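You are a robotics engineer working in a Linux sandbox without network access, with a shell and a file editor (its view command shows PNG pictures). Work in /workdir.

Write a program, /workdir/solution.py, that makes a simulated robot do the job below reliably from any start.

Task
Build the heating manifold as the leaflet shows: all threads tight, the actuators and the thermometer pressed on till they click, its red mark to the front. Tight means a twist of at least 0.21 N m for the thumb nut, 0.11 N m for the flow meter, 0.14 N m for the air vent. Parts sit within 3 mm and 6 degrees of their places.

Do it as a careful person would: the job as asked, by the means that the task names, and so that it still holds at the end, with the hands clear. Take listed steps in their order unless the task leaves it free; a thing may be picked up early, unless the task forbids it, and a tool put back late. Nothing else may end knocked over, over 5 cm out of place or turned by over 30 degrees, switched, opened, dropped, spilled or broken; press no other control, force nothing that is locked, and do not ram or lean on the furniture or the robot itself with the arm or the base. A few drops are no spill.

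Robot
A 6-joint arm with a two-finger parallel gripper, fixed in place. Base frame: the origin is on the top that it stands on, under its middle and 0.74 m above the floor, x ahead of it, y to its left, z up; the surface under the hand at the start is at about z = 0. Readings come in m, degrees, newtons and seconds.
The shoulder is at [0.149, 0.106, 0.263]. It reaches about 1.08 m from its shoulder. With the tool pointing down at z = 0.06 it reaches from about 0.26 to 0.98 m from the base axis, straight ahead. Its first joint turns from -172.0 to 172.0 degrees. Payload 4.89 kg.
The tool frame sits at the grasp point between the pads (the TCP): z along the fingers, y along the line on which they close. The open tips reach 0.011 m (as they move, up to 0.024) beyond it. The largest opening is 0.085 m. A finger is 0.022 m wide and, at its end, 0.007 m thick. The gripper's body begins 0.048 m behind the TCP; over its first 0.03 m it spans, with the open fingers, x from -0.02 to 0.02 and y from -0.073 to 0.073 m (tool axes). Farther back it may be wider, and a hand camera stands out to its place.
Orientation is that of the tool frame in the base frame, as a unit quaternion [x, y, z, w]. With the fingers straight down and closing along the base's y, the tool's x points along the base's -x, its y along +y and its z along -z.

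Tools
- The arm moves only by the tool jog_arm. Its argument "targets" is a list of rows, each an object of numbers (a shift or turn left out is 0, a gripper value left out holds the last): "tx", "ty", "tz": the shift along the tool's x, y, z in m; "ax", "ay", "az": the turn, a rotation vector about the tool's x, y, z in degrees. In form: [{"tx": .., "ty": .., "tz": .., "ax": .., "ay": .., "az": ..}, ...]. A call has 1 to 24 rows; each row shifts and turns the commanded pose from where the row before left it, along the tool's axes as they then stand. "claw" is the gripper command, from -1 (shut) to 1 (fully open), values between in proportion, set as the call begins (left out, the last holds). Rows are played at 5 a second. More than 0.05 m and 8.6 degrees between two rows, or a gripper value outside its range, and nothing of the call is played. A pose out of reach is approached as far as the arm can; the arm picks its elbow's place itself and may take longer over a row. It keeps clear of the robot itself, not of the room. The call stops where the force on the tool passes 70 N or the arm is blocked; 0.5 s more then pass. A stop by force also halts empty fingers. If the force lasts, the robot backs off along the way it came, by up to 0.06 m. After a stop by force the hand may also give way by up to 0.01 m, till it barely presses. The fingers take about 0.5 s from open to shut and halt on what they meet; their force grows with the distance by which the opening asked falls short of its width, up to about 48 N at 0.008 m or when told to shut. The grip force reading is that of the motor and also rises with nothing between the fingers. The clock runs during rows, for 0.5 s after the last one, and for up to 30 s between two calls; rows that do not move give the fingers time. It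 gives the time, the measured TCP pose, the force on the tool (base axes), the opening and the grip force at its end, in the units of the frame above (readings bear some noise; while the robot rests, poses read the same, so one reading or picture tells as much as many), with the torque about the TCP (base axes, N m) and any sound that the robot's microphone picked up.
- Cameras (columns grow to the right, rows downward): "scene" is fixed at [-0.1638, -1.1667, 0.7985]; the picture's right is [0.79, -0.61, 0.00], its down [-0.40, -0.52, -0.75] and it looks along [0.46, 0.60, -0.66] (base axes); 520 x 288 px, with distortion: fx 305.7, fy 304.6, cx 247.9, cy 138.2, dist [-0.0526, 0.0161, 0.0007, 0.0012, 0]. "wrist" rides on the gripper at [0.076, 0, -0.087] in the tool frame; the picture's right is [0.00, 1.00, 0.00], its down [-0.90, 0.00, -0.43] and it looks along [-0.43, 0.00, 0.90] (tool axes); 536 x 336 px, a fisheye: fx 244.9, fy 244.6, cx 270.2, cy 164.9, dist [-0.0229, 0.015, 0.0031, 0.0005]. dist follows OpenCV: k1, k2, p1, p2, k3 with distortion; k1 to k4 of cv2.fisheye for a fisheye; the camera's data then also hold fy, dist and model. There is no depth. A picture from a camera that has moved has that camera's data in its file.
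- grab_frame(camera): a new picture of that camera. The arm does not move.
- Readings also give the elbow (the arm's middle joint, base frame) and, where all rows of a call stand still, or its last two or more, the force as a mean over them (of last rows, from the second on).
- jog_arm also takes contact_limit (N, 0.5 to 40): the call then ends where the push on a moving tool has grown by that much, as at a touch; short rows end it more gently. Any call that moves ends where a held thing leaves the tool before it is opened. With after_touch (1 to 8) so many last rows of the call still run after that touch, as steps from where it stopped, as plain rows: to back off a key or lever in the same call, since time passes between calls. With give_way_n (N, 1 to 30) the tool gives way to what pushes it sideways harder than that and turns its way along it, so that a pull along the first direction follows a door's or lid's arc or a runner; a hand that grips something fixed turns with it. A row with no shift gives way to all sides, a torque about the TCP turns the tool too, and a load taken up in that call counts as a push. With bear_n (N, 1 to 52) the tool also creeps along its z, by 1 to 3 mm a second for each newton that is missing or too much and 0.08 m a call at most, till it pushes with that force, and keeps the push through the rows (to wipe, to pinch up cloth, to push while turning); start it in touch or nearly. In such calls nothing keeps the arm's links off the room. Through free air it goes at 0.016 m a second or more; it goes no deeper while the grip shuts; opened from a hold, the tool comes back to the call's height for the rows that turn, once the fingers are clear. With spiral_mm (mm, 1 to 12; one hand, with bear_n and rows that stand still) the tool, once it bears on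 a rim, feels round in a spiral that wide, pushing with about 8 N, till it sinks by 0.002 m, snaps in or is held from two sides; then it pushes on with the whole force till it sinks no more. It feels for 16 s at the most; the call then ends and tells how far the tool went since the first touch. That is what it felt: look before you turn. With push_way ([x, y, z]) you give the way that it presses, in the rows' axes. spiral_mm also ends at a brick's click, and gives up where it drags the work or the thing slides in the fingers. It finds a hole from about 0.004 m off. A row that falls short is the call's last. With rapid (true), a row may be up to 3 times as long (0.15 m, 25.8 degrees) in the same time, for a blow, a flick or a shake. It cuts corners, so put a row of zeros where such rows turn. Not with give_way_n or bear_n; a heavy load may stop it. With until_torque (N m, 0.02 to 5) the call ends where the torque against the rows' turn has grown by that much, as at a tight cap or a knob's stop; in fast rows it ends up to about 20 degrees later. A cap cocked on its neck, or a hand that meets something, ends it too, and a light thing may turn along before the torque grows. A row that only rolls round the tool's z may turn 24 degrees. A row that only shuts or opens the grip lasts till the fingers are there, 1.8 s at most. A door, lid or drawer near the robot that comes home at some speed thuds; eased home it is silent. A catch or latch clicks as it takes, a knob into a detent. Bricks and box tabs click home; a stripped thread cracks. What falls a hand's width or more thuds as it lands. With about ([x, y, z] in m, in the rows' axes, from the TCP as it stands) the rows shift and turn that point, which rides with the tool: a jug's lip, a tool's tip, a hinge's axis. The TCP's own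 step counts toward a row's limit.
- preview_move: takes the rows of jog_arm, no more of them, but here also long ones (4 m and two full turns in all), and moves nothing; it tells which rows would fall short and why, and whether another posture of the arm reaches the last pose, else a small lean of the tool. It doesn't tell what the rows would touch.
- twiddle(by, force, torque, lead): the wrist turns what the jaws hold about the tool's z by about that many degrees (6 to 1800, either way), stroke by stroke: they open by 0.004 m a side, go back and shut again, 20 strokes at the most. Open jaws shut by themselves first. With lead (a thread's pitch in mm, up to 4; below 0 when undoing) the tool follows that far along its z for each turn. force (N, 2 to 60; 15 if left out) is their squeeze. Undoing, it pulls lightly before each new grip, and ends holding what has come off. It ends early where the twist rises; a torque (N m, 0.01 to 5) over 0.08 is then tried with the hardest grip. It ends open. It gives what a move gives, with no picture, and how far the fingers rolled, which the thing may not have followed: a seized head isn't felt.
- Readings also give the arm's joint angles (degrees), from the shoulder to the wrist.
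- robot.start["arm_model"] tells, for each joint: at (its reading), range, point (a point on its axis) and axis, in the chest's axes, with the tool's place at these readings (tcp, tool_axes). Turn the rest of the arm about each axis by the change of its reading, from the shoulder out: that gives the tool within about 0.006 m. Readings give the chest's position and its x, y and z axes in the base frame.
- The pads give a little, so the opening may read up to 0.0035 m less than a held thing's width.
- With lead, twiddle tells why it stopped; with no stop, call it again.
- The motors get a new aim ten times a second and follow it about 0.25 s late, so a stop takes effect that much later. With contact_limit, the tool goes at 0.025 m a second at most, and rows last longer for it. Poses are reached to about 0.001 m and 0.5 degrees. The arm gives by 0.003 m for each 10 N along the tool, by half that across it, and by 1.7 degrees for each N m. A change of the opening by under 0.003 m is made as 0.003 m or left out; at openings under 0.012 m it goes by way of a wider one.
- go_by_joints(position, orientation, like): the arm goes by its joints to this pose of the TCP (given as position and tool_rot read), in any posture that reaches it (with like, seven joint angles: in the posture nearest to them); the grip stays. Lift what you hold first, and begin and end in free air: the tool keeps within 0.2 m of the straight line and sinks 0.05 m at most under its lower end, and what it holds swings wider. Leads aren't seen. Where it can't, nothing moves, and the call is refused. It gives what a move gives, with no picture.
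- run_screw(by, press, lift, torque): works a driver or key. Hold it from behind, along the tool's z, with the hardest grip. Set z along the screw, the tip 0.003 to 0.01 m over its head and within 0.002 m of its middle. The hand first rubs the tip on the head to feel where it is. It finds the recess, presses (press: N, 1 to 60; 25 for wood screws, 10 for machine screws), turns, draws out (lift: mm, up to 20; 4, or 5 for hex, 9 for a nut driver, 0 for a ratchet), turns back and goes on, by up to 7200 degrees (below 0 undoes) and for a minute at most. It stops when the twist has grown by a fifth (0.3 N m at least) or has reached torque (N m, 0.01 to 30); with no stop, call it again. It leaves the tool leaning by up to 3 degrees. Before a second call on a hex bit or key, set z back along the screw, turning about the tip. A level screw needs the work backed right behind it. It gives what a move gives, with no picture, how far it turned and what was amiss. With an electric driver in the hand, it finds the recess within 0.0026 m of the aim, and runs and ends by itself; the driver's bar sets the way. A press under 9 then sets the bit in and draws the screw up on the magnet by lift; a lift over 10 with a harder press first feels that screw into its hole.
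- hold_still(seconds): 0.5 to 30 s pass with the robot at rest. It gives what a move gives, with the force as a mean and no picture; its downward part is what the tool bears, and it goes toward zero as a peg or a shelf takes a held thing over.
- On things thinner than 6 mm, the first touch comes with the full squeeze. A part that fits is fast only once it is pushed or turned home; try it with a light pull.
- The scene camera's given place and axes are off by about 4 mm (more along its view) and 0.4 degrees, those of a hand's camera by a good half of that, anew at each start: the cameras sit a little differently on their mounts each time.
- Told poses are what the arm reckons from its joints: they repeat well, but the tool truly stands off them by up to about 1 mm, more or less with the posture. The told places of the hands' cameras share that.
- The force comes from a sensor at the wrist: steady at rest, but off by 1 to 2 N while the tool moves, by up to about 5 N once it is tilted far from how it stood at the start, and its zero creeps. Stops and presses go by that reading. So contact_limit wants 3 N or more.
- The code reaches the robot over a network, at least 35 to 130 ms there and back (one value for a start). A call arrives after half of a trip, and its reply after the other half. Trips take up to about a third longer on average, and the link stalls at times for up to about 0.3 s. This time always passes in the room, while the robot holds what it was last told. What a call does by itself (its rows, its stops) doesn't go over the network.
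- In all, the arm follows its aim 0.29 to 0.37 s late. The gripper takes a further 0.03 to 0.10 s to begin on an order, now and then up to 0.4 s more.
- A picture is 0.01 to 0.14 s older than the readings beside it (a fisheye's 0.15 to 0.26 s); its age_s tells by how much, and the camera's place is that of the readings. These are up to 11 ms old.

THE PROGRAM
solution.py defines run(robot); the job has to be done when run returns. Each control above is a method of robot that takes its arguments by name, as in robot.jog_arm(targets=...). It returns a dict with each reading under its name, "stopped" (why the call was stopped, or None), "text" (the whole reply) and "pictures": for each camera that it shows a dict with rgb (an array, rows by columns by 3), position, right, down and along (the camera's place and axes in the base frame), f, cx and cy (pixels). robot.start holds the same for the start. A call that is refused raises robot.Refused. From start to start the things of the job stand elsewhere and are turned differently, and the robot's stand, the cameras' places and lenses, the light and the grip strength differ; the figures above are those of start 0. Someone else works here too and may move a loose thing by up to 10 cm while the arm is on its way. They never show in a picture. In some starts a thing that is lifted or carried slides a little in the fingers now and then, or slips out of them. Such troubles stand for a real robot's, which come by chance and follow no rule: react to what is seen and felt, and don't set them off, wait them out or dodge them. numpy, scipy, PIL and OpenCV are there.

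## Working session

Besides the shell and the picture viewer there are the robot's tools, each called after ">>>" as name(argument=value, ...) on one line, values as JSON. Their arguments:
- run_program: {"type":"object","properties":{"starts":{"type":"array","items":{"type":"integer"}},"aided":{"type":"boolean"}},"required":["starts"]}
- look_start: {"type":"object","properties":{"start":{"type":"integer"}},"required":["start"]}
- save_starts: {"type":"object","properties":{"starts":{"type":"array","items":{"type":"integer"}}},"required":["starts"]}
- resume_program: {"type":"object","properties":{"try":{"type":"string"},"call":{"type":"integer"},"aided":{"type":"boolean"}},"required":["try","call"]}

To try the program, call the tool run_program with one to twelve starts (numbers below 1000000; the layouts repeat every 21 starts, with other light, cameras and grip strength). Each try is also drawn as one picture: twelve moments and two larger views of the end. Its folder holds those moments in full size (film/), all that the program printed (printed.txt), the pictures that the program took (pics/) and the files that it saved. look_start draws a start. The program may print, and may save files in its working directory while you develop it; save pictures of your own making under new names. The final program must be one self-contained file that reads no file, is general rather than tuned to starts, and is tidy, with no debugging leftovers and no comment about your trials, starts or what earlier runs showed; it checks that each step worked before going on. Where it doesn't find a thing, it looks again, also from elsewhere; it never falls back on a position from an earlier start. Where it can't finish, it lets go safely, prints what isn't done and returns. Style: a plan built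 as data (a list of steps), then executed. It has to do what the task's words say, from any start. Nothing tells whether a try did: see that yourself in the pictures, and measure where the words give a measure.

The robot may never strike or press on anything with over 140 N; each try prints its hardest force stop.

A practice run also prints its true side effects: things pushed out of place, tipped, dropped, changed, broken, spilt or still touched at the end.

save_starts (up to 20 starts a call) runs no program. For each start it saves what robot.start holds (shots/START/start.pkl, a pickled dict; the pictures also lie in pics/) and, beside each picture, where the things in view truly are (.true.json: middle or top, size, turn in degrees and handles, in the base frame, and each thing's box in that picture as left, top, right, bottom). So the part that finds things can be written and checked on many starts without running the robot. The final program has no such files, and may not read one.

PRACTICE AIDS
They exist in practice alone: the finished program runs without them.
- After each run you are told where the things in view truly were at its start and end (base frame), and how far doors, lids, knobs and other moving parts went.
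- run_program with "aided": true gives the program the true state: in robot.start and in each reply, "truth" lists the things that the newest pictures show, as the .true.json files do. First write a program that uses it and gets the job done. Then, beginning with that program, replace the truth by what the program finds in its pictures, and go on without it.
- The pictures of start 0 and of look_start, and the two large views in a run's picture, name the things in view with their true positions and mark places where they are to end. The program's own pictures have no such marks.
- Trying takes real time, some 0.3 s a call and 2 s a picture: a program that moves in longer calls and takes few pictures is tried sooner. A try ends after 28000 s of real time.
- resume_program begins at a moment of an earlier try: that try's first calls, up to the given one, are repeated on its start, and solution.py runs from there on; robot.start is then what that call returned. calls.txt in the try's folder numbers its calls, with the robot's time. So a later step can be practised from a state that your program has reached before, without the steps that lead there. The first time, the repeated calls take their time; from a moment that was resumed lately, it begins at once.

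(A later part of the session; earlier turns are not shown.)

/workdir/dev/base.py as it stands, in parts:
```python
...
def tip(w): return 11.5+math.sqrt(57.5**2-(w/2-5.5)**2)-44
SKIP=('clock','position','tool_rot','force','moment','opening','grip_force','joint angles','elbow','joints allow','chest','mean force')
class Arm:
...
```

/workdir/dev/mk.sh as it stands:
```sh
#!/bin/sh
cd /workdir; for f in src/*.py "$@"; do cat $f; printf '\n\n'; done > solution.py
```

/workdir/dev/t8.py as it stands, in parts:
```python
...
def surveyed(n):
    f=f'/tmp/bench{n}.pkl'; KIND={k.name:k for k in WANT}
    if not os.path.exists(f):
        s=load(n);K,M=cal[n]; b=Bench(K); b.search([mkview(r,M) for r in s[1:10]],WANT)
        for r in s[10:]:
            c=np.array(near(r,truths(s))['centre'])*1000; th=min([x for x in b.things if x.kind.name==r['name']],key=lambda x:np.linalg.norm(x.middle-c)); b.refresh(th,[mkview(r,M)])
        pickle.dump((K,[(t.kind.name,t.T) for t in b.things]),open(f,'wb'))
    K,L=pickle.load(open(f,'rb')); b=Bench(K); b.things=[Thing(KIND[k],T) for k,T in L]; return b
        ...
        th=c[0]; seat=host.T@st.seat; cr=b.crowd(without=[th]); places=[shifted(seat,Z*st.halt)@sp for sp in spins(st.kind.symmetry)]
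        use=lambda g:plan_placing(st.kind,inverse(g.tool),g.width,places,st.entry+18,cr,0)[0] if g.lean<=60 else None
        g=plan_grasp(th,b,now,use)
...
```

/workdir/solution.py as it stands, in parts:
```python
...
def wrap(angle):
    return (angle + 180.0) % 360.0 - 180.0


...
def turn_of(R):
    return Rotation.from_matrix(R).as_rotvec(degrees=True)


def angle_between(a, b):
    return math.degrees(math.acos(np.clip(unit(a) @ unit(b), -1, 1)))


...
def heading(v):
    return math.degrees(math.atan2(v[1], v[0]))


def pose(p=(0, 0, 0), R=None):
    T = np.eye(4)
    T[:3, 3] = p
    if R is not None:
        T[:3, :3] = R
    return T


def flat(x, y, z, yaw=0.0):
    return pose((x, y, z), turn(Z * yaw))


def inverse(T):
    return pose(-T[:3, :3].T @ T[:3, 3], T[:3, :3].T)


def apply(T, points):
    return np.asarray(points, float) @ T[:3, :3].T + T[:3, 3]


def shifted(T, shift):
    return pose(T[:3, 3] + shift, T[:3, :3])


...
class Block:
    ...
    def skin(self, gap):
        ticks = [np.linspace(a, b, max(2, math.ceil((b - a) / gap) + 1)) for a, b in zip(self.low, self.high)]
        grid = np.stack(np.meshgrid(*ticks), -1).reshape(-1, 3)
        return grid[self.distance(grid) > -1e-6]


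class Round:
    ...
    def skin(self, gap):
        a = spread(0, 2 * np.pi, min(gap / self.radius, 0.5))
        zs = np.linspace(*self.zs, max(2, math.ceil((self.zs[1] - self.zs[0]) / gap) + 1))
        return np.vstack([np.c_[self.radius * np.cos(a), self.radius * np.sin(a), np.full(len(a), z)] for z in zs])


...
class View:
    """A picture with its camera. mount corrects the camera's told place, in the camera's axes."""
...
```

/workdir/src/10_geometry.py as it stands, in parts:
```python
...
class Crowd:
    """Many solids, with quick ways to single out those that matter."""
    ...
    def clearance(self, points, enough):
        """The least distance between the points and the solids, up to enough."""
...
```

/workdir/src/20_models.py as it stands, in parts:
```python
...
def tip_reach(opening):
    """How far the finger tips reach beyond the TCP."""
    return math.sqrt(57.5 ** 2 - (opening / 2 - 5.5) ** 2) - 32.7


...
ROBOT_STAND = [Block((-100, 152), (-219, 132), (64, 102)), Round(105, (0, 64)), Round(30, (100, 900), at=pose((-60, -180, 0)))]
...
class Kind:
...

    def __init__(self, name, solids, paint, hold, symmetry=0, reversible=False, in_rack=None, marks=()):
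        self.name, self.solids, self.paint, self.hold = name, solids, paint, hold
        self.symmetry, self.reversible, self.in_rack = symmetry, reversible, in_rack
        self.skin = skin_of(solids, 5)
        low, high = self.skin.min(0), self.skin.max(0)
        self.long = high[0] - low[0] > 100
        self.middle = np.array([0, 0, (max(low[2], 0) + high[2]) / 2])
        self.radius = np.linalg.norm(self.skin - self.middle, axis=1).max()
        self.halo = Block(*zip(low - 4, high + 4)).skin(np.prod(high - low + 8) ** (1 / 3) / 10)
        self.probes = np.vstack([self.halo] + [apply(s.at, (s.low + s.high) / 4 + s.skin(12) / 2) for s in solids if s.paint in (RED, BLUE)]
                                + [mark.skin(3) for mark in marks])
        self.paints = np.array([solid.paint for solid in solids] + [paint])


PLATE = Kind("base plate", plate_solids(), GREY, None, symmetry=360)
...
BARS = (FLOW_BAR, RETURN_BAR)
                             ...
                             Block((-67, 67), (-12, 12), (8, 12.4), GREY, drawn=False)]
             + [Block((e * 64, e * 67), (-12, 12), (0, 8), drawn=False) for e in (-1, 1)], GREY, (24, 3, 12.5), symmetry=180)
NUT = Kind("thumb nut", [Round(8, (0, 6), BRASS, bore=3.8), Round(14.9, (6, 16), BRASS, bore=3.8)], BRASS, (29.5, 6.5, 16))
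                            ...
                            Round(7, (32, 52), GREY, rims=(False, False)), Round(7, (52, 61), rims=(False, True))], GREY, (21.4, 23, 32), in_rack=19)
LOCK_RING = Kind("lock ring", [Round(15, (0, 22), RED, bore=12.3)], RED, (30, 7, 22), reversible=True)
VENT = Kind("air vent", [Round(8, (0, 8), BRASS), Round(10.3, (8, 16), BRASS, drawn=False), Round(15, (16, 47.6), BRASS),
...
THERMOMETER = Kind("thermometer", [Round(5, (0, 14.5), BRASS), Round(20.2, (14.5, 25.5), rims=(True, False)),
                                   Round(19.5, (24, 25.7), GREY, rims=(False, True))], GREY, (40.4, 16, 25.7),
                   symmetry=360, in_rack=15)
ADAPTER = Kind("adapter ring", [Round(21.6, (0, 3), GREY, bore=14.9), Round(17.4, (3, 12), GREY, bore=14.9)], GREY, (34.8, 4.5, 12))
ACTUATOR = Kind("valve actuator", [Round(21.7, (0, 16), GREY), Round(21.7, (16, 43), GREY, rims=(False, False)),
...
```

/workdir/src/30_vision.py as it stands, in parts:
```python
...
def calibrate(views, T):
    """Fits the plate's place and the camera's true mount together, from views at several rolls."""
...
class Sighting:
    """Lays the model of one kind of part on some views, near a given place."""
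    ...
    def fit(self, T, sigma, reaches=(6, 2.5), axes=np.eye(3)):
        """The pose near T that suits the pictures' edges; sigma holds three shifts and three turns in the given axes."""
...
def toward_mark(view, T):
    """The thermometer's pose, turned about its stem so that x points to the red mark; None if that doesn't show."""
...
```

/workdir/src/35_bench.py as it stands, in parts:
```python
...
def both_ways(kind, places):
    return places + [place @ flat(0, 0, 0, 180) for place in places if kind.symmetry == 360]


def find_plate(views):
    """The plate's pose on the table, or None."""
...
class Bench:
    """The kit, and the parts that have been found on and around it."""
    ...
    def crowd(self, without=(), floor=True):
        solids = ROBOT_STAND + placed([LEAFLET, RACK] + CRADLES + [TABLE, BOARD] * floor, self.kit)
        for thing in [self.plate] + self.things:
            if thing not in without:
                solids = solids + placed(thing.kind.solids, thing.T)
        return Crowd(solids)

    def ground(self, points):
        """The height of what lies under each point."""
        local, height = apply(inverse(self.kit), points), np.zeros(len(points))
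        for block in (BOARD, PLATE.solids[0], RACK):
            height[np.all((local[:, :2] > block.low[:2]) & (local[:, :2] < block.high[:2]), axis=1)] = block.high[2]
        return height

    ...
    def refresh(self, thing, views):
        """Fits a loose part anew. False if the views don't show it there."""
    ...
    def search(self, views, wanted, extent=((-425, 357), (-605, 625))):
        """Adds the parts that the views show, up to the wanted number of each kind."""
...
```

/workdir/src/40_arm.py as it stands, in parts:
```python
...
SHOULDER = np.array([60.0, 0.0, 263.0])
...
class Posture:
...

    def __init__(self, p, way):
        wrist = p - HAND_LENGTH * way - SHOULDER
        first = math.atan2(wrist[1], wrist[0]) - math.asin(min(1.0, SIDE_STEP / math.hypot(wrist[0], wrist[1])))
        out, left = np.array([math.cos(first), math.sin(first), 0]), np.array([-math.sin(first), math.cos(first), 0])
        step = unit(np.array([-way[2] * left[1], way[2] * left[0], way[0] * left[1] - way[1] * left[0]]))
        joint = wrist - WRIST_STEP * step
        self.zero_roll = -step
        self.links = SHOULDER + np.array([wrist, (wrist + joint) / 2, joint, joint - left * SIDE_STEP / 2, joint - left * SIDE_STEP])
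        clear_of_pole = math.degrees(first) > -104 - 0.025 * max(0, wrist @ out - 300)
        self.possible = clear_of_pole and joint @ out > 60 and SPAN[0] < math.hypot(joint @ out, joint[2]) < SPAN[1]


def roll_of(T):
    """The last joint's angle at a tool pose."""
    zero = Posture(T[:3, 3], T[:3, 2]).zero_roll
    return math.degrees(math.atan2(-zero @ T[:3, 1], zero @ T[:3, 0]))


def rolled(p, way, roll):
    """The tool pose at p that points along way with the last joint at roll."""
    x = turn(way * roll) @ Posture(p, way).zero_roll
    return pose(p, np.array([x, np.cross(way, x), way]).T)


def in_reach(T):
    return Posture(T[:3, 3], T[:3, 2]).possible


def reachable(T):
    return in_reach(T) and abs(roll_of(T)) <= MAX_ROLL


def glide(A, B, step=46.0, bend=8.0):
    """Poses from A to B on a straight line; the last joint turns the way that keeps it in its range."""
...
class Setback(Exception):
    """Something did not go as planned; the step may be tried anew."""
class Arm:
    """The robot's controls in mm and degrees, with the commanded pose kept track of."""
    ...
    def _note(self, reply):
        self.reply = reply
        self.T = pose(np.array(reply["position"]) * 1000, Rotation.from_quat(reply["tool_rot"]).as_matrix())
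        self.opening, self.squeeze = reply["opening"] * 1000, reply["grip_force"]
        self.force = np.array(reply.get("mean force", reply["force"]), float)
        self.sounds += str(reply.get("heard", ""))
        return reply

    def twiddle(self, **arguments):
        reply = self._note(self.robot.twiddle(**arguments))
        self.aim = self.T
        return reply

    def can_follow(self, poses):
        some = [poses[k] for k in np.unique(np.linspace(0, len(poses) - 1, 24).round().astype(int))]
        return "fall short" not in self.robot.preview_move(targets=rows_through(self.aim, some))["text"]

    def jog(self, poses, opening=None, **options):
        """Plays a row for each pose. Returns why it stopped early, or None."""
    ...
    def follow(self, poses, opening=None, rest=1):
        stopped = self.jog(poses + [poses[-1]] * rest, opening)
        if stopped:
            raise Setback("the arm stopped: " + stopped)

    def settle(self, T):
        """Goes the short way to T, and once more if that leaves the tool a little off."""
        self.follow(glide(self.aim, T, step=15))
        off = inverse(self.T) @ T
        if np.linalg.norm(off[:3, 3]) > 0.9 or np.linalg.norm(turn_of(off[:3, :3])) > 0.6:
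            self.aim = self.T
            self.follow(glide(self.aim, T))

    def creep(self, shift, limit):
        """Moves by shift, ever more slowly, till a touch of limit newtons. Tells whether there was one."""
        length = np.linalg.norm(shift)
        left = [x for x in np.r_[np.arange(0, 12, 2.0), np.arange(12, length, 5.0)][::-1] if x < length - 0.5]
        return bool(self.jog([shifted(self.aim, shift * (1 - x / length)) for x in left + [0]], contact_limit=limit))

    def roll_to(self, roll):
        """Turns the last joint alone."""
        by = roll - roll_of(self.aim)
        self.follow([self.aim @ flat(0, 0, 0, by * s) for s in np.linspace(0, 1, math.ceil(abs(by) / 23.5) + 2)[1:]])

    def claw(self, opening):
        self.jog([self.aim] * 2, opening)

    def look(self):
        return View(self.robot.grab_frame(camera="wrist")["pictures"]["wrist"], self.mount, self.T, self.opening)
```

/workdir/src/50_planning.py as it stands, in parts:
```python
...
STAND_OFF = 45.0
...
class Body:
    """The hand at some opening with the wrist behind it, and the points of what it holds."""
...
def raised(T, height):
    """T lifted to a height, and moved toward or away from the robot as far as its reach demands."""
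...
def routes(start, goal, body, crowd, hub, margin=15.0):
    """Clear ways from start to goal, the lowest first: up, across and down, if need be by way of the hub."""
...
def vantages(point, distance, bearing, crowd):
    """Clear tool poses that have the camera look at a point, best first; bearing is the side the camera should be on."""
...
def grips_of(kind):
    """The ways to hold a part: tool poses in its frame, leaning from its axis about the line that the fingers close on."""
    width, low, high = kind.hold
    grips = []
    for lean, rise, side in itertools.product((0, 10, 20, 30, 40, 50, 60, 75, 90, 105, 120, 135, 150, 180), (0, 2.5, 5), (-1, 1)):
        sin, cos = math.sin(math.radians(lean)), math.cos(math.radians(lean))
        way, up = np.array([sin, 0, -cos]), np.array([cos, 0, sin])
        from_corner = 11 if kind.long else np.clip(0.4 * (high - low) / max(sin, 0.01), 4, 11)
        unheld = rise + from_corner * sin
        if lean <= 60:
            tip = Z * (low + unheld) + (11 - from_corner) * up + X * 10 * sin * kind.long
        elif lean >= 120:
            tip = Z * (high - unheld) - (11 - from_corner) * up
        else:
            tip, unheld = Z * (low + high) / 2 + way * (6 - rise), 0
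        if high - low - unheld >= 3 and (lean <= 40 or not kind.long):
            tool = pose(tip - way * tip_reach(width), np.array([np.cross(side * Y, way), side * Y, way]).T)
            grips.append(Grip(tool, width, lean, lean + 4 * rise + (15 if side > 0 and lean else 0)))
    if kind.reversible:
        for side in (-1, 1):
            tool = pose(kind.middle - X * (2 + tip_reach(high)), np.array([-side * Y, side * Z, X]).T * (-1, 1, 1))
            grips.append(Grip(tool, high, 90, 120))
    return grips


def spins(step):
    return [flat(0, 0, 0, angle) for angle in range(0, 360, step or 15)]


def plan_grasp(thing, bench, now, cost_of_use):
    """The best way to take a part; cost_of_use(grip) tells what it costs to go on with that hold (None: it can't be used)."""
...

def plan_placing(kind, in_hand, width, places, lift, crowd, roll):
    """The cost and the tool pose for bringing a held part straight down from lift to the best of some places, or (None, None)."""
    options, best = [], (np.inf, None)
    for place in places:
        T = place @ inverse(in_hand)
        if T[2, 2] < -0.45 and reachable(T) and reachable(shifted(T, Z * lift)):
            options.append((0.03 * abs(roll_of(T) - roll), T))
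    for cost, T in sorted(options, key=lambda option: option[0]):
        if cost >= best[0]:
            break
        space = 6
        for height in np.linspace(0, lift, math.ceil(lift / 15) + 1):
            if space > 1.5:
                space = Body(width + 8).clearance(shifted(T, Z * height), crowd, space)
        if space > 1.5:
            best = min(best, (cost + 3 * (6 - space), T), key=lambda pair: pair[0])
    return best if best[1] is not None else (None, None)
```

```bash
cd /workdir && cat > src/60_job.py <<'EOF'
# ---------------------------------------------------------------- the job

LOOKOUTS = ((450, -300, 480), (300, -550, 480), (550, 50, 480), (400, 350, 480))
SURVEYS = ((90, ((0, 420), (0, 220), (-150, -20), (-150, -300), (70, -300))),
           (180, ((100, -450), (-200, -450), (-280, -150), (0, -120), (-250, 250), (100, 400))))
HOVER = 18.0
ATTEMPTS = 5


class Job:
    def __init__(self, robot):
        self.arm, self.bench = Arm(robot), None
        self.held, self.in_hand, self.width = None, None, None

    # ---- getting about and looking around

    def travel(self, goal, opening=None):
        load = None if self.held is None else apply(self.in_hand, self.held.kind.skin[::3])
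        body = Body(max(self.arm.opening, opening or 0), load)
        for poses in routes(self.arm.aim, goal, body, self.bench.crowd(without=[self.held]), apply(self.bench.kit, -40 * X)):
            if self.arm.can_follow(poses):
                return self.arm.follow(poses, opening)
        raise Setback("there is no clear way")

    def look_at(self, point, distance, bearing, opening=0):
        """A view of a point in a list, which is empty if the camera can't get there."""
        for T in itertools.islice(vantages(point, distance, bearing, self.bench.crowd()), 3):
            try:
                self.travel(T, opening)
                return [self.arm.look()]
            except Setback:
                continue
        return []

    def find_kit(self):
        """Finds the plate from high up and measures it from close by. Returns the close views."""
        arm = self.arm
        arm.swing_to(max(arm.reply["joint angles"][0], -80))
        arm.follow(glide(arm.aim, raised(arm.aim, 400)), opening=0, rest=0)
        for lookout in LOOKOUTS:
            arm.follow(glide(arm.aim, rolled(np.array(lookout, float), -Z, 0)))
            rough = find_plate([arm.look()])
            if rough is None or not in_reach(rolled(apply(rough, Z * 340), -Z, 0)):
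                continue
            arm.follow(glide(arm.aim, rolled(apply(rough, Z * 340), -Z, -45)))
            kit = find_plate([arm.look()])
            if kit is not None and np.linalg.norm(kit[:3, 3] - rough[:3, 3]) < 40:
                break
        else:
            raise Setback("the base plate is nowhere to be seen")
        arm.follow(glide(arm.aim, rolled(apply(kit, Z * 150), -Z, -135)))
        views = [arm.look()]
        for roll in (-45, 45, 135):
            arm.roll_to(roll)
            views.append(arm.look())
        sighting = Sighting(views, PLATE, kit, Crowd(ROBOT_STAND), most=4)
        kit = max((sighting.fit(T, (8, 8, 0, 0, 0, 3), (10, 6, 3)) for T in both_ways(PLATE, [kit])), key=sighting.score)
        kit, arm.mount = calibrate(views, kit)
        self.bench = Bench(kit)
        return views

    def survey(self, wanted, views=()):
        """Looks over the table, and again from elsewhere, till the wanted parts are known."""
        bench = self.bench
        for bearing, spots in SURVEYS:
            views = list(views) + sum((self.look_at(apply(bench.kit, (x, y, 20)), 330, heading(bench.kit[:3, 0]) + bearing) for x, y in spots), [])
            bench.search(views, wanted)
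            if not bench.missing(wanted):
                return

    def look_for(self, kind, point):
        """Searches for a part around the place where it was last."""
        x, y = apply(inverse(self.bench.kit), point)[:2]
        views = self.look_at(point * (1, 1, 0), 300, heading(self.arm.aim[:3, 0]))
        self.bench.search(views, {kind: PARTS[kind]}, ((x - 200, x + 200), (y - 200, y + 200)))

    # ---- taking and putting

    def approach(self, thing, cost_of_use):
        """Brings the open hand before a part and makes sure of how that lies. Returns the grasp, or None if there is none."""
        views = []
        for _ in range(4):
            grasp = plan_grasp(thing, self.bench, self.arm.aim, cost_of_use)
            if grasp is None:
                return None
            before = grasp.tool @ pose(-Z * STAND_OFF)
            off = inverse(self.arm.aim) @ before
            if views and np.linalg.norm(off[:3, 3]) < 8 and np.linalg.norm(turn_of(off[:3, :3])) < 20:
                self.arm.settle(before, grasp.opening)
                return grasp
            self.travel(before, grasp.opening)
            views.append(self.arm.look())
            if not self.bench.refresh(thing, views):
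                self.bench.things.remove(thing)
                self.look_for(thing.kind, thing.middle)
                raise Setback("it isn't where it was")
        raise Setback("how it lies stays unclear")

    def take(self, thing, grasp):
        arm, way = self.arm, grasp.tool[:3, 2]
        if arm.creep(way * STAND_OFF, 5):
            short = (grasp.tool[:3, 3] - arm.T[:3, 3]) @ way
            arm.follow([shifted(arm.aim, -way * (0.7 if short < 3 else 30))])
            if short >= 3:
                raise Setback("the fingers met something")
        self.width = grasp.grip.width
        arm.claw(self.width - thing.kind.squeeze)
        if not arm.holds(self.width):
            arm.claw(grasp.opening)
            arm.follow(glide(arm.aim, arm.aim @ pose(-Z * STAND_OFF)))
            raise Setback("the fingers missed it")
        self.held, self.in_hand = thing, pose((inverse(arm.T) @ grasp.tool)[:3, 3] * (1, 0, 1)) @ inverse(grasp.grip.tool)
        arm.follow([shifted(arm.aim, Z * height) for height in (4, 10, 20)], rest=0)

    def let_go(self, lift):
        self.held.T = self.arm.T @ self.in_hand
        self.held = None
        here = self.arm.T
        self.arm.claw(self.width + 8)
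        self.arm.settle(shifted(here, Z * lift))

    def check_hold(self, view):
        """Corrects the part's pose in the hand from a picture."""
        kind, T = self.held.kind, view.tool @ self.in_hand
        if not self.arm.holds(self.width):
            raise Setback("it slipped out of the fingers")
        sighting = Sighting([view], kind, T, Crowd(ROBOT_STAND))
        T = sighting.fit(T, (1.5, 0.3, 0.7, 0.3, 2, 0.3), (4, 2.5), view.tool[:3, :3])
        if kind is THERMOMETER:
            marked = toward_mark(view, T)
            T = T if marked is None else marked
        self.in_hand = inverse(view.tool) @ T

    def check_host(self, host, view):
        """Corrects the pose of what a part goes onto from a picture."""
        sighting = Sighting([view], host.kind, host.T, self.bench.crowd(without=[host], floor=False))
        host.T = sighting.fit(host.T, (1.5, 1.5, 0.4, 0, 0, 0.5), (4, 2.5))

    def placing(self, step, host, thing, in_hand, width):
        """The cost and the tool pose for bringing a part to its halt with a given hold."""
        screwed = isinstance(step.finish, Screw)
        if angle_between(in_hand[:3, 2], -Z) > step.kind.most_lean:
            return None, None
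        places = [shifted(host.T @ step.seat, Z * step.halt) @ spin for spin in spins(step.kind.symmetry)]
        return plan_placing(in_hand, width, places, step.entry - step.halt + HOVER, self.bench.crowd(without=[thing]),
                            -60 if screwed else roll_of(self.arm.aim))

    def insert(self, step, host):
        """Brings the held part over its seat and down to its halt."""
        arm, thing, lift = self.arm, self.held, step.entry - step.halt + HOVER
        for looks in range(4):
            goal = self.placing(step, host, thing, self.in_hand, self.width)[1]
            if goal is None:
                raise Setback("it can't be set in place with this hold")
            off = inverse(arm.aim) @ shifted(goal, Z * lift)
            if looks and np.linalg.norm(off[:3, 3]) < 3 and np.linalg.norm(turn_of(off[:3, :3])) < 5:
                break
            self.travel(shifted(goal, Z * lift))
            view = arm.look()
            self.check_hold(view)
            thing.T = view.tool @ self.in_hand
            self.check_host(host, view)
        arm.settle(shifted(goal, Z * (lift - HOVER + 7)))
        arm.creep(-Z * (arm.aim[2, 3] - goal[2, 3] + 2.5), 5)
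        if arm.T[2, 3] - goal[2, 3] > 3:
            arm.press(10, spiral_mm=3)
            arm.creep(-Z * (arm.aim[2, 3] - goal[2, 3] + 2.5), 5)
        if arm.T[2, 3] - goal[2, 3] > 3:
            arm.settle(shifted(goal, Z * lift))
            raise Setback("it doesn't go in")

    # ---- making fast

    def from_above(self, thing, z, opening, roll):
        """Takes the hand over a part on its seat. Returns the pose with the finger tips at the part's height z."""
        goal = rolled(apply(thing.T, Z * (z + tip_reach(thing.kind.hold[0]))), -Z, roll)
        self.travel(shifted(goal, Z * 35), opening)
        self.arm.settle(shifted(goal, Z * 35))
        return goal

    def screw(self, step, thing):
        arm, (width, low, _) = self.arm, thing.kind.hold
        if angle_between(self.in_hand[:3, 2], -Z) > 3 or np.linalg.norm(self.in_hand[:2, 3]) > 1.5:
            self.let_go(35)
            self.from_above(thing, low, width + 10, -60)
            if arm.creep(-Z * 35, 5):
                raise Setback("the fingers met something")
        self.held, turned = None, 0
        expected = 360 * step.halt / step.finish.lead
        while turned < expected + 900:
            reply = arm.twiddle(by=900, force=15, torque=step.finish.torque, lead=step.finish.lead)
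            turned += reply["fingers rolled"]
            if "rose to the torque" in reply["text"]:
                break
        arm.settle(shifted(arm.T, Z * 50))
        if "rose to the torque" not in reply["text"]:
            raise Setback("it doesn't come tight")

    def press(self, step, thing):
        arm = self.arm
        arm.sounds = ""
        arm.press(20)
        self.let_go(45)
        if "snap" not in arm.sounds:
            top = thing.kind.skin[:, 2].max()
            arm.claw(0)
            above = rolled(apply(thing.T, Z * (top + tip_reach(0) + 12)), -Z, roll_of(arm.aim))
            self.travel(above)
            arm.settle(above)
            arm.creep(-Z * 20, 5)
            for force in step.finish.forces:
                if "snap" not in arm.sounds:
                    arm.press(force)
            arm.settle(shifted(above, Z * 20))
        if "snap" not in arm.sounds:
            raise Setback("it doesn't click")

    def confirm(self, step, host, thing):
        seat = host.T @ step.seat
        if not step.kind.symmetry:
            thing.T = seat
        view = self.arm.look()
        start = min((seat @ spin for spin in spins(step.kind.symmetry)), key=lambda T: -T[:3, 0] @ thing.T[:3, 0])
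        sighting = Sighting([view], step.kind, start, self.bench.crowd(without=[thing], floor=False))
        thing.T = sighting.fit(start, (1.5, 1.5, 0, 0, 0, 1 * step.kind.long), (4, 2.5)) if step.kind.long else start
        thing.fitted = True

    # ---- the steps

    def attempt(self, step):
        bench = self.bench
        host = next(thing for thing in [bench.plate] + bench.things if thing.kind is step.host)
        if self.held is None:
            if not bench.loose(step.kind):
                self.survey({step.kind: PARTS[step.kind]})
            for thing in bench.loose(step.kind):
                grasp = self.approach(thing, lambda grip: self.placing(step, host, thing, inverse(grip.tool), grip.width)[0])
                if grasp is not None:
                    self.take(thing, grasp)
                    break
            else:
                raise Setback("there is none to be had")
        thing = self.held
        self.insert(step, host)
        if isinstance(step.finish, Screw):
            self.screw(step, thing)
        elif isinstance(step.finish, Press):
            self.press(step, thing)
        else:
            self.let_go(step.entry + HOVER + 10)
        self.confirm(step, host, thing)

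    def recover(self):
        arm = self.arm
        if self.held is not None and not arm.holds(self.width):
            thing, self.held = self.held, None
            self.bench.things.remove(thing)
            self.look_for(thing.kind, arm.T[:3, 3])

    def do(self, step):
        """Tries a step till it is done. Tells whether it is."""
        for _ in range(ATTEMPTS):
            try:
                self.attempt(step)
                return True
            except Setback as setback:
                print(f"{step.kind.name}: {setback}")
                self.recover()
        return False


def run(robot):
    job = Job(robot)
    job.survey(PARTS, job.find_kit())
    for step in PLAN:
        if not job.do(step):
            print("Not done:", step.kind.name)
            if job.held is not None:
                break
    job.arm.follow(glide(job.arm.aim, raised(job.arm.aim, 260)))
EOF
python3 - <<'EOF'
import re
def sub(f,a,b):
    s=open(f).read(); assert a in s,(f,a); open(f,'w').write(s.replace(a,b,1))
sub('src/40_arm.py','''    def settle(self, T):
        """Goes the short way to T, and once more if that leaves the tool a little off."""
        self.follow(glide(self.aim, T, step=15))''','''    def settle(self, T, opening=None):
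        """Goes the short way to T, and once more if that leaves the tool a little off."""
        self.follow(glide(self.aim, T, step=15), opening)''')
sub('src/40_arm.py','''    def claw(self, opening):
        self.jog([self.aim] * 2, opening)
''','''    def swing_to(self, angle):
        """Turns the first joint alone."""
        by = angle - self.reply["joint angles"][0]
        self.follow([flat(*SHOULDER, by * s) @ pose(-SHOULDER) @ self.aim for s in np.linspace(0, 1, math.ceil(abs(by) / 2.5) + 2)[1:]], rest=0)

    def press(self, force, **options):
        """Pushes straight down with a force."""
        self.jog([self.aim] * 5, bear_n=force, push_way=(-self.aim[2, :3]).tolist(), **options)

    def claw(self, opening):
        self.jog([self.aim] * 2, opening)

    def holds(self, width):
        return self.squeeze > 8 and -4.5 < self.opening - width < 2.5
''')
sub('src/50_planning.py','def plan_placing(kind, in_hand,','def plan_placing(in_hand,')
sub('src/35_bench.py','''    def ground(self, points):''','''    def loose(self, kind):
        """The parts of a kind that are still to be fitted, the most upright first."""
        return sorted((thing for thing in self.things if thing.kind is kind and not thing.fitted), key=lambda thing: thing.tilt // 5)

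    def missing(self, wanted):
        return Counter(wanted) - Counter(thing.kind for thing in self.things)

    def ground(self, points):''')
sub('src/20_models.py','in_rack=None, marks=()):','in_rack=None, marks=(), squeeze=9, most_lean=62):')
sub('src/20_models.py','''        self.symmetry, self.reversible, self.in_rack = symmetry, reversible, in_rack
''','''        self.symmetry, self.reversible, self.in_rack = symmetry, reversible, in_rack
        self.squeeze, self.most_lean = squeeze, most_lean
''')
sub('src/20_models.py','(30, 7, 22), reversible=True)','(30, 7, 22), reversible=True, squeeze=5)')
sub('src/20_models.py','(34.8, 4.5, 12))','(34.8, 4.5, 12), squeeze=5)')
sub('src/20_models.py','GREY, (24, 3, 12.5), symmetry=180)','GREY, (24, 5, 12.5), symmetry=180)')
sub('src/50_planning.py','(0, 10, 20, 30, 40, 50, 60, 75, 90, 105, 120, 135, 150, 180), (0, 2.5, 5)','(0, 6, 12, 20, 30, 40, 50, 60, 75, 90, 105, 120, 135, 150, 180), (0, 1.5, 3, 4.5)')
EOF
cat > dev/dbg.py <<'EOF'
import pickle,time,sys,traceback
_LOG=open('log.txt','w'); _VIEWS=[]; _S={'calls':0,'job':None,'truth':[]}
_SKIP=('clock','position','tool_rot','force','moment','opening','grip_force','joint angles','elbow','joints allow','chest','mean force')
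def log(*a): print(*a,file=_LOG,flush=True)
def _r(v,n=1): return np.round(np.asarray(v,float),n).tolist()
def _kit(p): return apply(inverse(_S['job'].bench.kit),p) if _S['job'] and _S['job'].bench else p
def _who(): return '>'.join(f.name for f in traceback.extract_stack() if f.filename.endswith('solution.py') and f.name in _NAMES)
_NAMES={k for c in (Job,Arm) for k in vars(c)}-{'do','attempt','_note','jog','__init__'}
_note0=Arm._note
def _n(self,reply):
    _note0(self,reply); _S['calls']+=1
    t=' ; '.join(l for l in reply['text'].split('\n') if not l.startswith(_SKIP)).replace("the force on the tool changed by as much as was asked; the commanded pose now lies on the row's line, as far along as the tool got",'touch')
    log(' #%d t%.0f'%(_S['calls']-1,reply['clock']),_who(),_r(_kit(self.T[:3,3])),'r%.0f l%.0f'%(roll_of(self.T),angle_between(self.T[:3,2],-Z)),'F',_r(self.force,0),'w%.1f/%.0f'%(self.opening,self.squeeze),t)
    return reply
Arm._note=_n
_cf=Arm.can_follow
def _c(self,poses):
    _S['calls']+=1; ok=_cf(self,poses)
    if not ok: log('  PREVIEW refuses')
    return ok
Arm.can_follow=_c
def _l(self):
    r=self.robot.grab_frame(camera='wrist'); _S['calls']+=1; _S['truth']=r.get('truth',[]); j=_S['job']; p=dict(r['pictures']['wrist']); p['rgb']=None
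    _VIEWS.append(dict(who=_who(),call=_S['calls']-1,pic=p,tool=self.T,opening=self.opening,mount=self.mount,truth=_S['truth'],step=_S.get('step'),
        kit=j.bench and j.bench.kit,plate=j.bench and j.bench.plate.T,things=j.bench and [(t.kind.name,t.T,t.fitted,t is j.held) for t in j.bench.things],in_hand=j.in_hand if j.held else None))
    log(' #%d look %d'%(_S['calls']-1,len(_VIEWS)-1),_who())
    return View(r['pictures']['wrist'],self.mount,self.T,self.opening)
Arm.look=_l
def _true(kind,T):
    mid=apply(T,(10,0,16.9) if kind in BARS else kind.middle); c=[t for t in _S['truth'] if t['name']==kind.name]
    if not c: return 'no truth'
    t=min(c,key=lambda t:np.linalg.norm(np.array(t['centre'])*1000-mid))
    return 'true-est %s tilt %.0f/%s'%(_r(np.array(t['centre'])*1000-mid),angle_between(T[:3,2],Z),t['tilt'])
def _after(cls,name,f):
    old=getattr(cls,name)
    def new(self,*a,**k):
        out=old(self,*a,**k); f(self,out,*a,**k); return out
    setattr(cls,name,new)
_after(Job,'__init__',lambda s,o,*a:_S.update(job=s))
_after(Bench,'refresh',lambda s,o,th,v:log('  refresh',th.kind.name,'%.2f'%getattr(th,'score',0),_r(_kit(th.middle),0),_true(th.kind,th.T)))
_after(Bench,'search',lambda s,o,v,w,*a,**k:log('  search',len(v),'missing',[k.name for k in s.missing(w)],' | '.join('%s %.2f %s t%.0f'%(t.kind.name[:6],getattr(t,'score',0),_r(_kit(t.middle),0),t.tilt) for t in s.things if t.kind in w and not t.fitted)))
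_after(Job,'find_kit',lambda s,o:log('  kit',_r(s.bench.kit[:3,3]),'%.2f'%heading(s.bench.kit[:3,0]),'mount',_r(s.arm.mount[:3,3]),_r(turn_of(s.arm.mount[:3,:3]),2)))
_after(Job,'take',lambda s,o,th,g:log('  took lean',g.grip.lean,'cost',g.grip.cost,'in hand',_r(s.in_hand[:3,3])))
_after(Job,'check_hold',lambda s,o,v:log('  hold',_r(s.in_hand[:3,3]),'lean %.1f'%angle_between(s.in_hand[:3,2],-Z),_true(s.held.kind,v.tool@s.in_hand)))
_after(Job,'check_host',lambda s,o,h,v:log('  host',_r(_kit(h.T[:3,3]),2),'%.2f'%wrap(heading(h.T[:3,0])-heading(s.bench.kit[:3,0])),_true(h.kind,h.T)))
_after(Job,'confirm',lambda s,o,st,h,th:log('  confirm',_true(th.kind,th.T)))
_do=Job.do
def _d(self,step):
    _S['step']=[k for k,s in enumerate(PLAN) if s is step][0]; log('STEP',_S['step'],step.kind.name,'cpu %.0f'%time.process_time()); return _do(self,step)
Job.do=_d
_print=print
def print(*a,**k):
    if 'file' not in k: _print('SAYS',*a,file=_LOG,flush=True); a=('[%s #%d]'%(_S.get('step'),_S['calls']),)+a
    _print(*a,**k)
_run=run
def run(robot):
    try: _run(robot)
    finally:
        pickle.dump(_VIEWS,open('views.pkl','wb')); print('cpu %.0f'%time.process_time())
EOF
sed -i 's/plan_placing(st.kind,/plan_placing(/g' dev/t8.py; dev/mk.sh dev/dbg.py; python3 -m py_compile solution.py; cd dev; python3 t8.py 0 1 2 3 7 9 11
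```

```text
0 2/1 s clamp  t9 l0 c6/1 o14 r26,10 | clamp  NONE t0 [-83. 406.  18.] | thumb  t20 l40 c46/0 o14 r33,11 | adapte t0 l6 c6/1 o14 r19,16 | valve  t0 l20 c20/0 o14 r42,15 | valve  t0 l12 c12/0 o14 r15,15 | valve  t0 l6 c6/0 o14 r13,13
1 3/1 s clamp  NONE t0 [-83. 405.  18.] | clamp  t10 l0 c18/2 o14 r17,27 | lock r NONE t90 [-194.  -40.   14.] | adapte t0 l12 c12/0 o14 r27,13 | valve  t0 l12 c12/0 o14 r16,15
2 2/1 s return t0 l6 c6/2 o14 r19,21 | clamp  NONE t0 [-83. 405.  18.] | clamp  t6 l6 c18/0 o14 r17,19
3 3/1 s clamp  NONE t0 [-82. 405.  18.] | clamp  t7 l6 c18/1 o14 r16,20 | thumb  t27 l12 c12/0 o14 r13,7 | lock r NONE t90 [-203.  -38.   12.] | adapte t0 l6 c6/1 o14 r19,16 | adapte t0 l40 c40/4 o14 r16,27 | valve  t0 l20 c20/0 o14 r24,16 | valve  t0 l12 c12/0 o14 r15,14 | valve  t0 l6 c6/0 o14 r13,13
7 2/1 s clamp  NONE t0 [-82. 405.  18.] | clamp  t7 l0 c18/3 o14 r17,19 | adapte t0 l6 c6/4 o14 r23,24 | valve  t0 l12 c12/1 o14 r18,15 | valve  t0 l30 c30/4 o14 r15,20 | valve  t0 l12 c12/1 o14 r19,14
9 3/1 s clamp  t6 l0 c12/0 o14 r14,12 | clamp  t7 l0 c18/1 o14 r17,22 | lock r NONE t87 [ 184. -445.   14.] | valve  t0 l12 c12/1 o14 r18,15 | valve  t0 l6 c6/2 o14 r13,14
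11 2/1 s return t0 l6 c6/2 o14 r19,21 | clamp  NONE t0 [-82. 405.  18.] | clamp  t7 l0 c18/0 o14 r27,19 | thumb  t60 l40 c40/0 o14 r33,12 | lock r t0 l0 c0/3 o14 rNone,None
```

```bash
cd /workdir/dev && cat > t9.py <<'EOF'
import sys; a=sys.argv; sys.argv=a[:1]
from t8 import *
b=surveyed(int(a[1]))
for th in b.things:
    if th.kind.name.startswith(a[2]):
        print(np.round(inverse(b.kit)@th.T,2)[:3].tolist())
        around, everything = b.crowd(without=[th]), b.crowd()
        for g in grips_of(th.kind)[:8]:
            T=th.T@g.tool
            print(g.lean,g.cost,reachable(T),round(roll_of(T)),round(Body(g.width).clearance(T,around,8),1),[round(min(Body(g.width+2*gap).clearance(T@pose(-Z*k),everything,6) for k in (0,12,28,45)),1) for gap in (7,4)],round(Body(g.width).clearance(shifted(T,Z*20),around,2),1))
EOF
python3 t9.py 1 clamp
```

```text
[[1.0, -0.0, 0.0, -83.0], [0.0, 1.0, 0.0, 404.8], [0.0, 0.0, 1.0, 12.06]]
0 0 False 114 1.9 [np.float64(1.9), np.float64(1.9)] 2
0 0 False -66 1.9 [np.float64(1.9), np.float64(1.9)] 2
0 6.0 False 114 1.9 [np.float64(1.9), np.float64(1.9)] 2
0 6.0 False -66 1.9 [np.float64(1.9), np.float64(1.9)] 2
0 12 False 114 1.9 [np.float64(1.9), np.float64(1.9)] 2
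0 12 False -66 1.9 [np.float64(1.9), np.float64(1.9)] 2
0 18.0 False 114 1.9 [np.float64(1.9), np.float64(1.9)] 2
0 18.0 False -66 1.9 [np.float64(1.9), np.float64(1.9)] 2
[[-0.38, -0.91, -0.17, 125.58], [0.92, -0.39, 0.03, 456.31], [-0.09, -0.15, 0.98, 7.78]]
0 0 True 43 -1.6 [np.float64(-1.8), np.float64(-2.0)] 2
0 0 True -137 -1.6 [np.float64(-1.8), np.float64(-2.0)] 2
0 6.0 True 43 -0.5 [np.float64(-0.3), np.float64(-0.5)] 2
0 6.0 True -137 -0.5 [np.float64(-0.3), np.float64(-0.5)] 2
0 12 True 43 1.0 [np.float64(0.8), np.float64(1.0)] 2
0 12 True -137 1.0 [np.float64(0.8), np.float64(1.0)] 2
0 18.0 True 43 2.5 [np.float64(2.3), np.float64(2.5)] 2
0 18.0 True -137 2.5 [np.float64(2.3), np.float64(2.5)] 2
```

```bash
cd /workdir && sed -i 's/GREY, (24, 5, 12.5), symmetry=180)/GREY, (24, 3, 12.5), symmetry=180)/' src/20_models.py && sed -i 's/(0, 1.5, 3, 4.5), (-1, 1)/(0, 1.5, 3, 4.5, 6.4), (-1, 1)/' src/50_planning.py && dev/mk.sh dev/dbg.py && cd dev && python3 t8.py 0 1 2 3 4 6 7 9 11 15 17 18 19 | sed 's/| valve[^|]*//g'; python3 t9.py 11 lock | cut -c1-200
```

```text
0 2/1 s clamp  t9 l0 c18/1 o14 r26,10 | clamp  t0 l30 c30/1 o14 r12,17 | thumb  t20 l40 c46/0 o14 r33,11 | adapte t0 l6 c6/1 o14 r19,16 
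1 3/1 s clamp  t0 l30 c30/1 o14 r22,12 | clamp  t10 l0 c25/2 o14 r25,27 | lock r NONE t90 [-194.  -40.   14.] | adapte t0 l12 c12/0 o14 r27,13 
2 2/1 s return t0 l6 c6/2 o14 r19,21 | clamp  t0 l30 c30/1 o14 r22,12 | clamp  t6 l0 c25/0 o14 r15,19
3 3/1 s clamp  t0 l30 c30/0 o14 r22,12 | clamp  t7 l6 c24/1 o14 r23,20 | thumb  t27 l12 c12/0 o14 r13,7 | lock r NONE t90 [-203.  -38.   12.] | adapte t0 l6 c6/1 o14 r19,16 | adapte t0 l40 c40/4 o14 r16,27 
4 3/1 s clamp  t0 l30 c30/0 o14 r22,12 | clamp  t5 l6 c18/2 o14 r14,19 | thumb  NONE t68 [ 180. -225.   13.] | adapte t0 l6 c6/4 o14 r23,24 
6 2/1 s clamp  t0 l30 c30/0 o14 r22,12 | adapte t0 l6 c6/2 o14 r17,14 | adapte t28 l40 c40/2 o14 r46,16 
7 2/1 s clamp  t0 l30 c30/0 o14 r22,12 | clamp  t7 l0 c25/3 o14 r14,19 | adapte t0 l6 c6/4 o14 r23,24 
9 3/1 s clamp  t6 l0 c18/0 o14 r14,12 | clamp  t7 l0 c25/1 o14 r17,22 | lock r NONE t87 [ 184. -445.   14.] 
11 2/1 s return t0 l6 c6/2 o14 r19,21 | clamp  t0 l30 c30/1 o14 r22,12 | clamp  t7 l0 c25/0 o14 r16,19 | thumb  t60 l40 c40/0 o14 r33,12 | lock r t0 l0 c0/3 o14 rNone,None
15 2/1 s clamp  NONE t7 [-75. 451.  12.] | clamp  t5 l6 c18/3 o14 r17,19 | thumb  t0 l6 c6/0 o14 r11,13 | lock r t86 l50 c50/3 o14 r19,17 | adapte t0 l6 c6/3 o14 r17,13 | adapte t0 l20 c20/0 o14 r46,13 
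17 2/1 s clamp  t0 l30 c30/0 o14 r22,12 | clamp  t6 l0 c18/1 o14 r15,19 | thumb  t0 l30 c30/0 o14 r16,15 | thumb  t0 l6 c6/0 o14 r16,8 | lock r NONE t87 [ 199. -264.   15.] | adapte t0 l6 c6/2 o14 r19,13 
18 3/1 s clamp  t0 l30 c30/1 o14 r21,12 | clamp  NONE t7 [159. 410.  12.] | thumb  t0 l12 c12/0 o14 r17,14 | lock r t88 l40 c40/2 o14 r18,17 | lock r NONE t84 [ 200. -411.   15.] 
19 3/1 s clamp  NONE t5 [-51. 425.  13.] | thumb  NONE t114 [-107.  228.   28.] 
[[1.0, -0.0, 0.0, -1.09], [-0.0, 1.0, 0.0, -259.6], [0.0, 0.0, 1.0, 12.0]]
0 0 True 100 -3.8 [np.float64(-3.4), np.float64(-3.8)] 2
0 0 True -80 -3.8 [np.float64(-3.4), np.float64(-3.8)] 2
0 6.0 True 100 -3.5 [np.float64(-1.9), np.float64(-2.7)] 2
0 6.0 True -80 -3.5 [np.float64(-1.9), np.float64(-2.7)] 2
0 12 True 100 -2.0 [np.float64(-0.4), np.float64(-1.2)] 2
0 12 True -80 -2.0 [np.float64(-0.4), np.float64(-1.2)] 2
0 18.0 True 100 -0.5 [np.float64(1.1), np.float64(0.3)] 2
0 18.0 True -80 -0.5 [np.float64(1.1), np.float64(0.3)] 2
[[1.0, -0.0, 0.0, -138.09], [-0.0, 1.0, 0.0, 29.3], [0.0, 0.0, 1.0, 12.0]]
0 0 True 88 7.0 [6, np.float64(4.1)] 2
0 0 True -92 7.0 [6, np.float64(4.1)] 2
0 6.0 True 88 8 [6, np.float64(4.1)] 2
0 6.0 True -92 8 [6, np.float64(4.1)] 2
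0 12 True 88 8 [6, np.float64(4.1)] 2
0 12 True -92 8 [6, np.float64(4.1)] 2
0 18.0 True 88 8 [6, np.float64(4.1)] 2
0 18.0 True -92 8 [6, np.float64(4.1)] 2
[[1.0, -0.0, 0.0, -213.99], [-0.0, 1.0, 0.0, 25.53], [0.0, 0.0, 1.0, -0.0]]
0 0 True 77 7.0 [6, np.float64(4.1)] 2
0 0 True -103 7.0 [6, np.float64(4.1)] 2
0 6.0 True 77 8 [6, np.float64(4.1)] 2
0 6.0 True -103 8 [6, np.float64(4.1)] 2
0 12 True 77 8 [6, np.float64(4.1)] 2
0 12 True -103 8 [6, np.float64(4.1)] 2
0 18.0 True 77 8 [6, np.float64(4.1)] 2
0 18.0 True -103 8 [6, np.float64(4.1)] 2
```

>>> run_program(starts=[0,7], aided=true)

```text
start 0: the program ran to its end; ended at 368 s after 263 calls; force stops 0; side effects: mf nut1 is still touched; picture: runs/014_start0/film.png
truly, at the start (base frame, m): flow bar middle [0.318, -0.275, 0.052], turned 0.0 degrees; return bar middle [0.318, -0.195, 0.051], turned 0.0 degrees; clamp strap middle [0.237, -0.115, 0.019], turned -90.0 degrees; clamp strap middle [0.382, -0.081, 0.013], turned -64.0 degrees; lock ring middle [0.193, -0.552, 0.023], turned 102.0 degrees; adapter ring middle [0.19, -0.779, 0.018], turned -78.0 degrees; lock ring middle [0.097, -0.58, 0.011], turned -179.0 degrees; adapter ring middle [0.325, -0.863, 0.018], turned -94.0 degrees; lock ring middle [0.363, -0.782, 0.023], turned 124.0 degrees; adapter ring middle [0.436, -0.843, 0.018], turned -141.0 degrees; thumb nut middle [0.501, -0.904, 0.01], turned -91.0 degrees; thumb nut middle [0.487, -0.779, 0.02], turned 124.0 degrees; flow meter middle [0.2, -0.715, 0.05], turned -90.0 degrees; valve actuator middle [0.214, -0.907, 0.038], turned -12.0 degrees; flow meter middle [0.26, -0.715, 0.05], turned -90.0 degrees; valve actuator middle [0.313, -0.928, 0.038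], turned -128.0 degrees
truly, at the end (base frame, m): flow bar middle [0.365, -0.51, 0.058], turned -90.0 degrees; return bar middle [0.275, -0.511, 0.057], turned -90.0 degrees; clamp strap middle [0.319, -0.405, 0.076], turned -90.0 degrees; clamp strap middle [0.32, -0.635, 0.076], turned -90.0 degrees; lock ring middle [0.193, -0.552, 0.023], turned 102.0 degrees; adapter ring middle [0.19, -0.779, 0.018], turned -78.0 degrees; lock ring middle [0.097, -0.58, 0.011], turned -179.0 degrees; adapter ring middle [0.325, -0.863, 0.018], turned -94.0 degrees; lock ring middle [0.363, -0.782, 0.023], turned 124.0 degrees; adapter ring middle [0.436, -0.843, 0.018], turned -141.0 degrees; thumb nut middle [0.32, -0.405, 0.097], turned -26.0 degrees; thumb nut middle [0.319, -0.406, 0.241], turned -173.0 degrees; flow meter middle [0.2, -0.715, 0.05], turned -90.0 degrees; valve actuator middle [0.214, -0.907, 0.038], turned -12.0 degrees; flow meter middle [0.26, -0.715, 0.05], turned -90.0 degrees; valve actuator middle [0.313, -0.928, 0.038], turned -128.0 degrees
[1 #53] return bar: it isn't where it was
[1 #74] return bar: it isn't where it was
[1 #95] return bar: it isn't where it was
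[1 #116] return bar: it isn't where it was
[4 #191] thumb nut: it isn't where it was
[4 #209] thumb nut: it doesn't go in
[4 #244] thumb nut: it doesn't go in
[4 #254] thumb nut: it doesn't go in
[4 #263] thumb nut: it doesn't go in
[4 #263] Not done: thumb nut
[4 #264] cpu 32

start 7: the program did not end by itself; ended at 9183 s after 4011 calls; force stops 1, the hardest at 70 N; side effects: mf base is still touched; picture: runs/014_start7/film.png
truly, at the start (base frame, m): flow bar middle [0.318, -0.275, 0.052], turned 0.0 degrees; return bar middle [0.318, -0.195, 0.051], turned 0.0 degrees; clamp strap middle [0.237, -0.115, 0.019], turned -90.0 degrees; clamp strap middle [0.447, -0.094, 0.013], turned -129.0 degrees; lock ring middle [0.095, -0.715, 0.011], turned 164.0 degrees; adapter ring middle [0.216, -0.867, 0.018], turned -75.0 degrees; lock ring middle [0.128, -0.891, 0.011], turned -129.0 degrees; adapter ring middle [0.351, -0.841, 0.018], turned -61.0 degrees; lock ring middle [0.324, -0.763, 0.023], turned 86.0 degrees; adapter ring middle [0.442, -0.857, 0.018], turned 121.0 degrees; thumb nut middle [0.386, -0.78, 0.02], turned -90.0 degrees; thumb nut middle [0.448, -0.78, 0.02], turned -90.0 degrees; flow meter middle [0.2, -0.715, 0.05], turned -90.0 degrees; valve actuator middle [0.218, -0.937, 0.038], turned -62.0 degrees; flow meter middle [0.26, -0.715, 0.05], turned -90.0 degrees; valve actuator middle [0.306, -0.918, 0.038], turned -177.0 degrees
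truly, at the end (base frame, m): flow bar middle [0.366, -0.511, 0.058], turned -90.0 degrees; return bar middle [0.275, -0.511, 0.057], turned -90.0 degrees; clamp strap middle [0.237, -0.115, 0.019], turned -90.0 degrees; lock ring middle [0.095, -0.715, 0.011], turned 164.0 degrees; adapter ring middle [0.216, -0.867, 0.018], turned -75.0 degrees; lock ring middle [0.128, -0.891, 0.011], turned -129.0 degrees; adapter ring middle [0.351, -0.841, 0.018], turned -61.0 degrees; lock ring middle [0.324, -0.763, 0.023], turned 86.0 degrees; adapter ring middle [0.442, -0.857, 0.018], turned 121.0 degrees; thumb nut middle [0.32, -0.405, 0.09], turned -76.0 degrees; thumb nut middle [0.32, -0.635, 0.07], turned -56.0 degrees; flow meter middle [0.2, -0.715, 0.05], turned -90.0 degrees; valve actuator middle [0.218, -0.937, 0.038], turned -62.0 degrees; flow meter middle [0.26, -0.715, 0.05], turned -90.0 degrees; valve actuator middle [0.306, -0.918, 0.038], turned -177.0 degrees; flow meter middle [0.32, -0.715, 0.05], turned -90.0 degrees
[2 #86] clamp strap: the fingers missed it
[2 #89] clamp strap: there is none to be had
[2 #89] clamp strap: there is none to be had
[2 #89] clamp strap: there is none to be had
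[2 #89] clamp strap: there is none to be had
[2 #89] Not done: clamp strap
[3 #89] clamp strap: there is none to be had
[3 #89] clamp strap: there is none to be had
[3 #89] clamp strap: there is none to be had
[3 #89] clamp strap: there is none to be had
[3 #89] clamp strap: there is none to be had
[3 #89] Not done: clamp strap
[4 #99] thumb nut: the arm stopped: stopped in row 4: the held thing left the tool; the commanded pose is now the measured one
```

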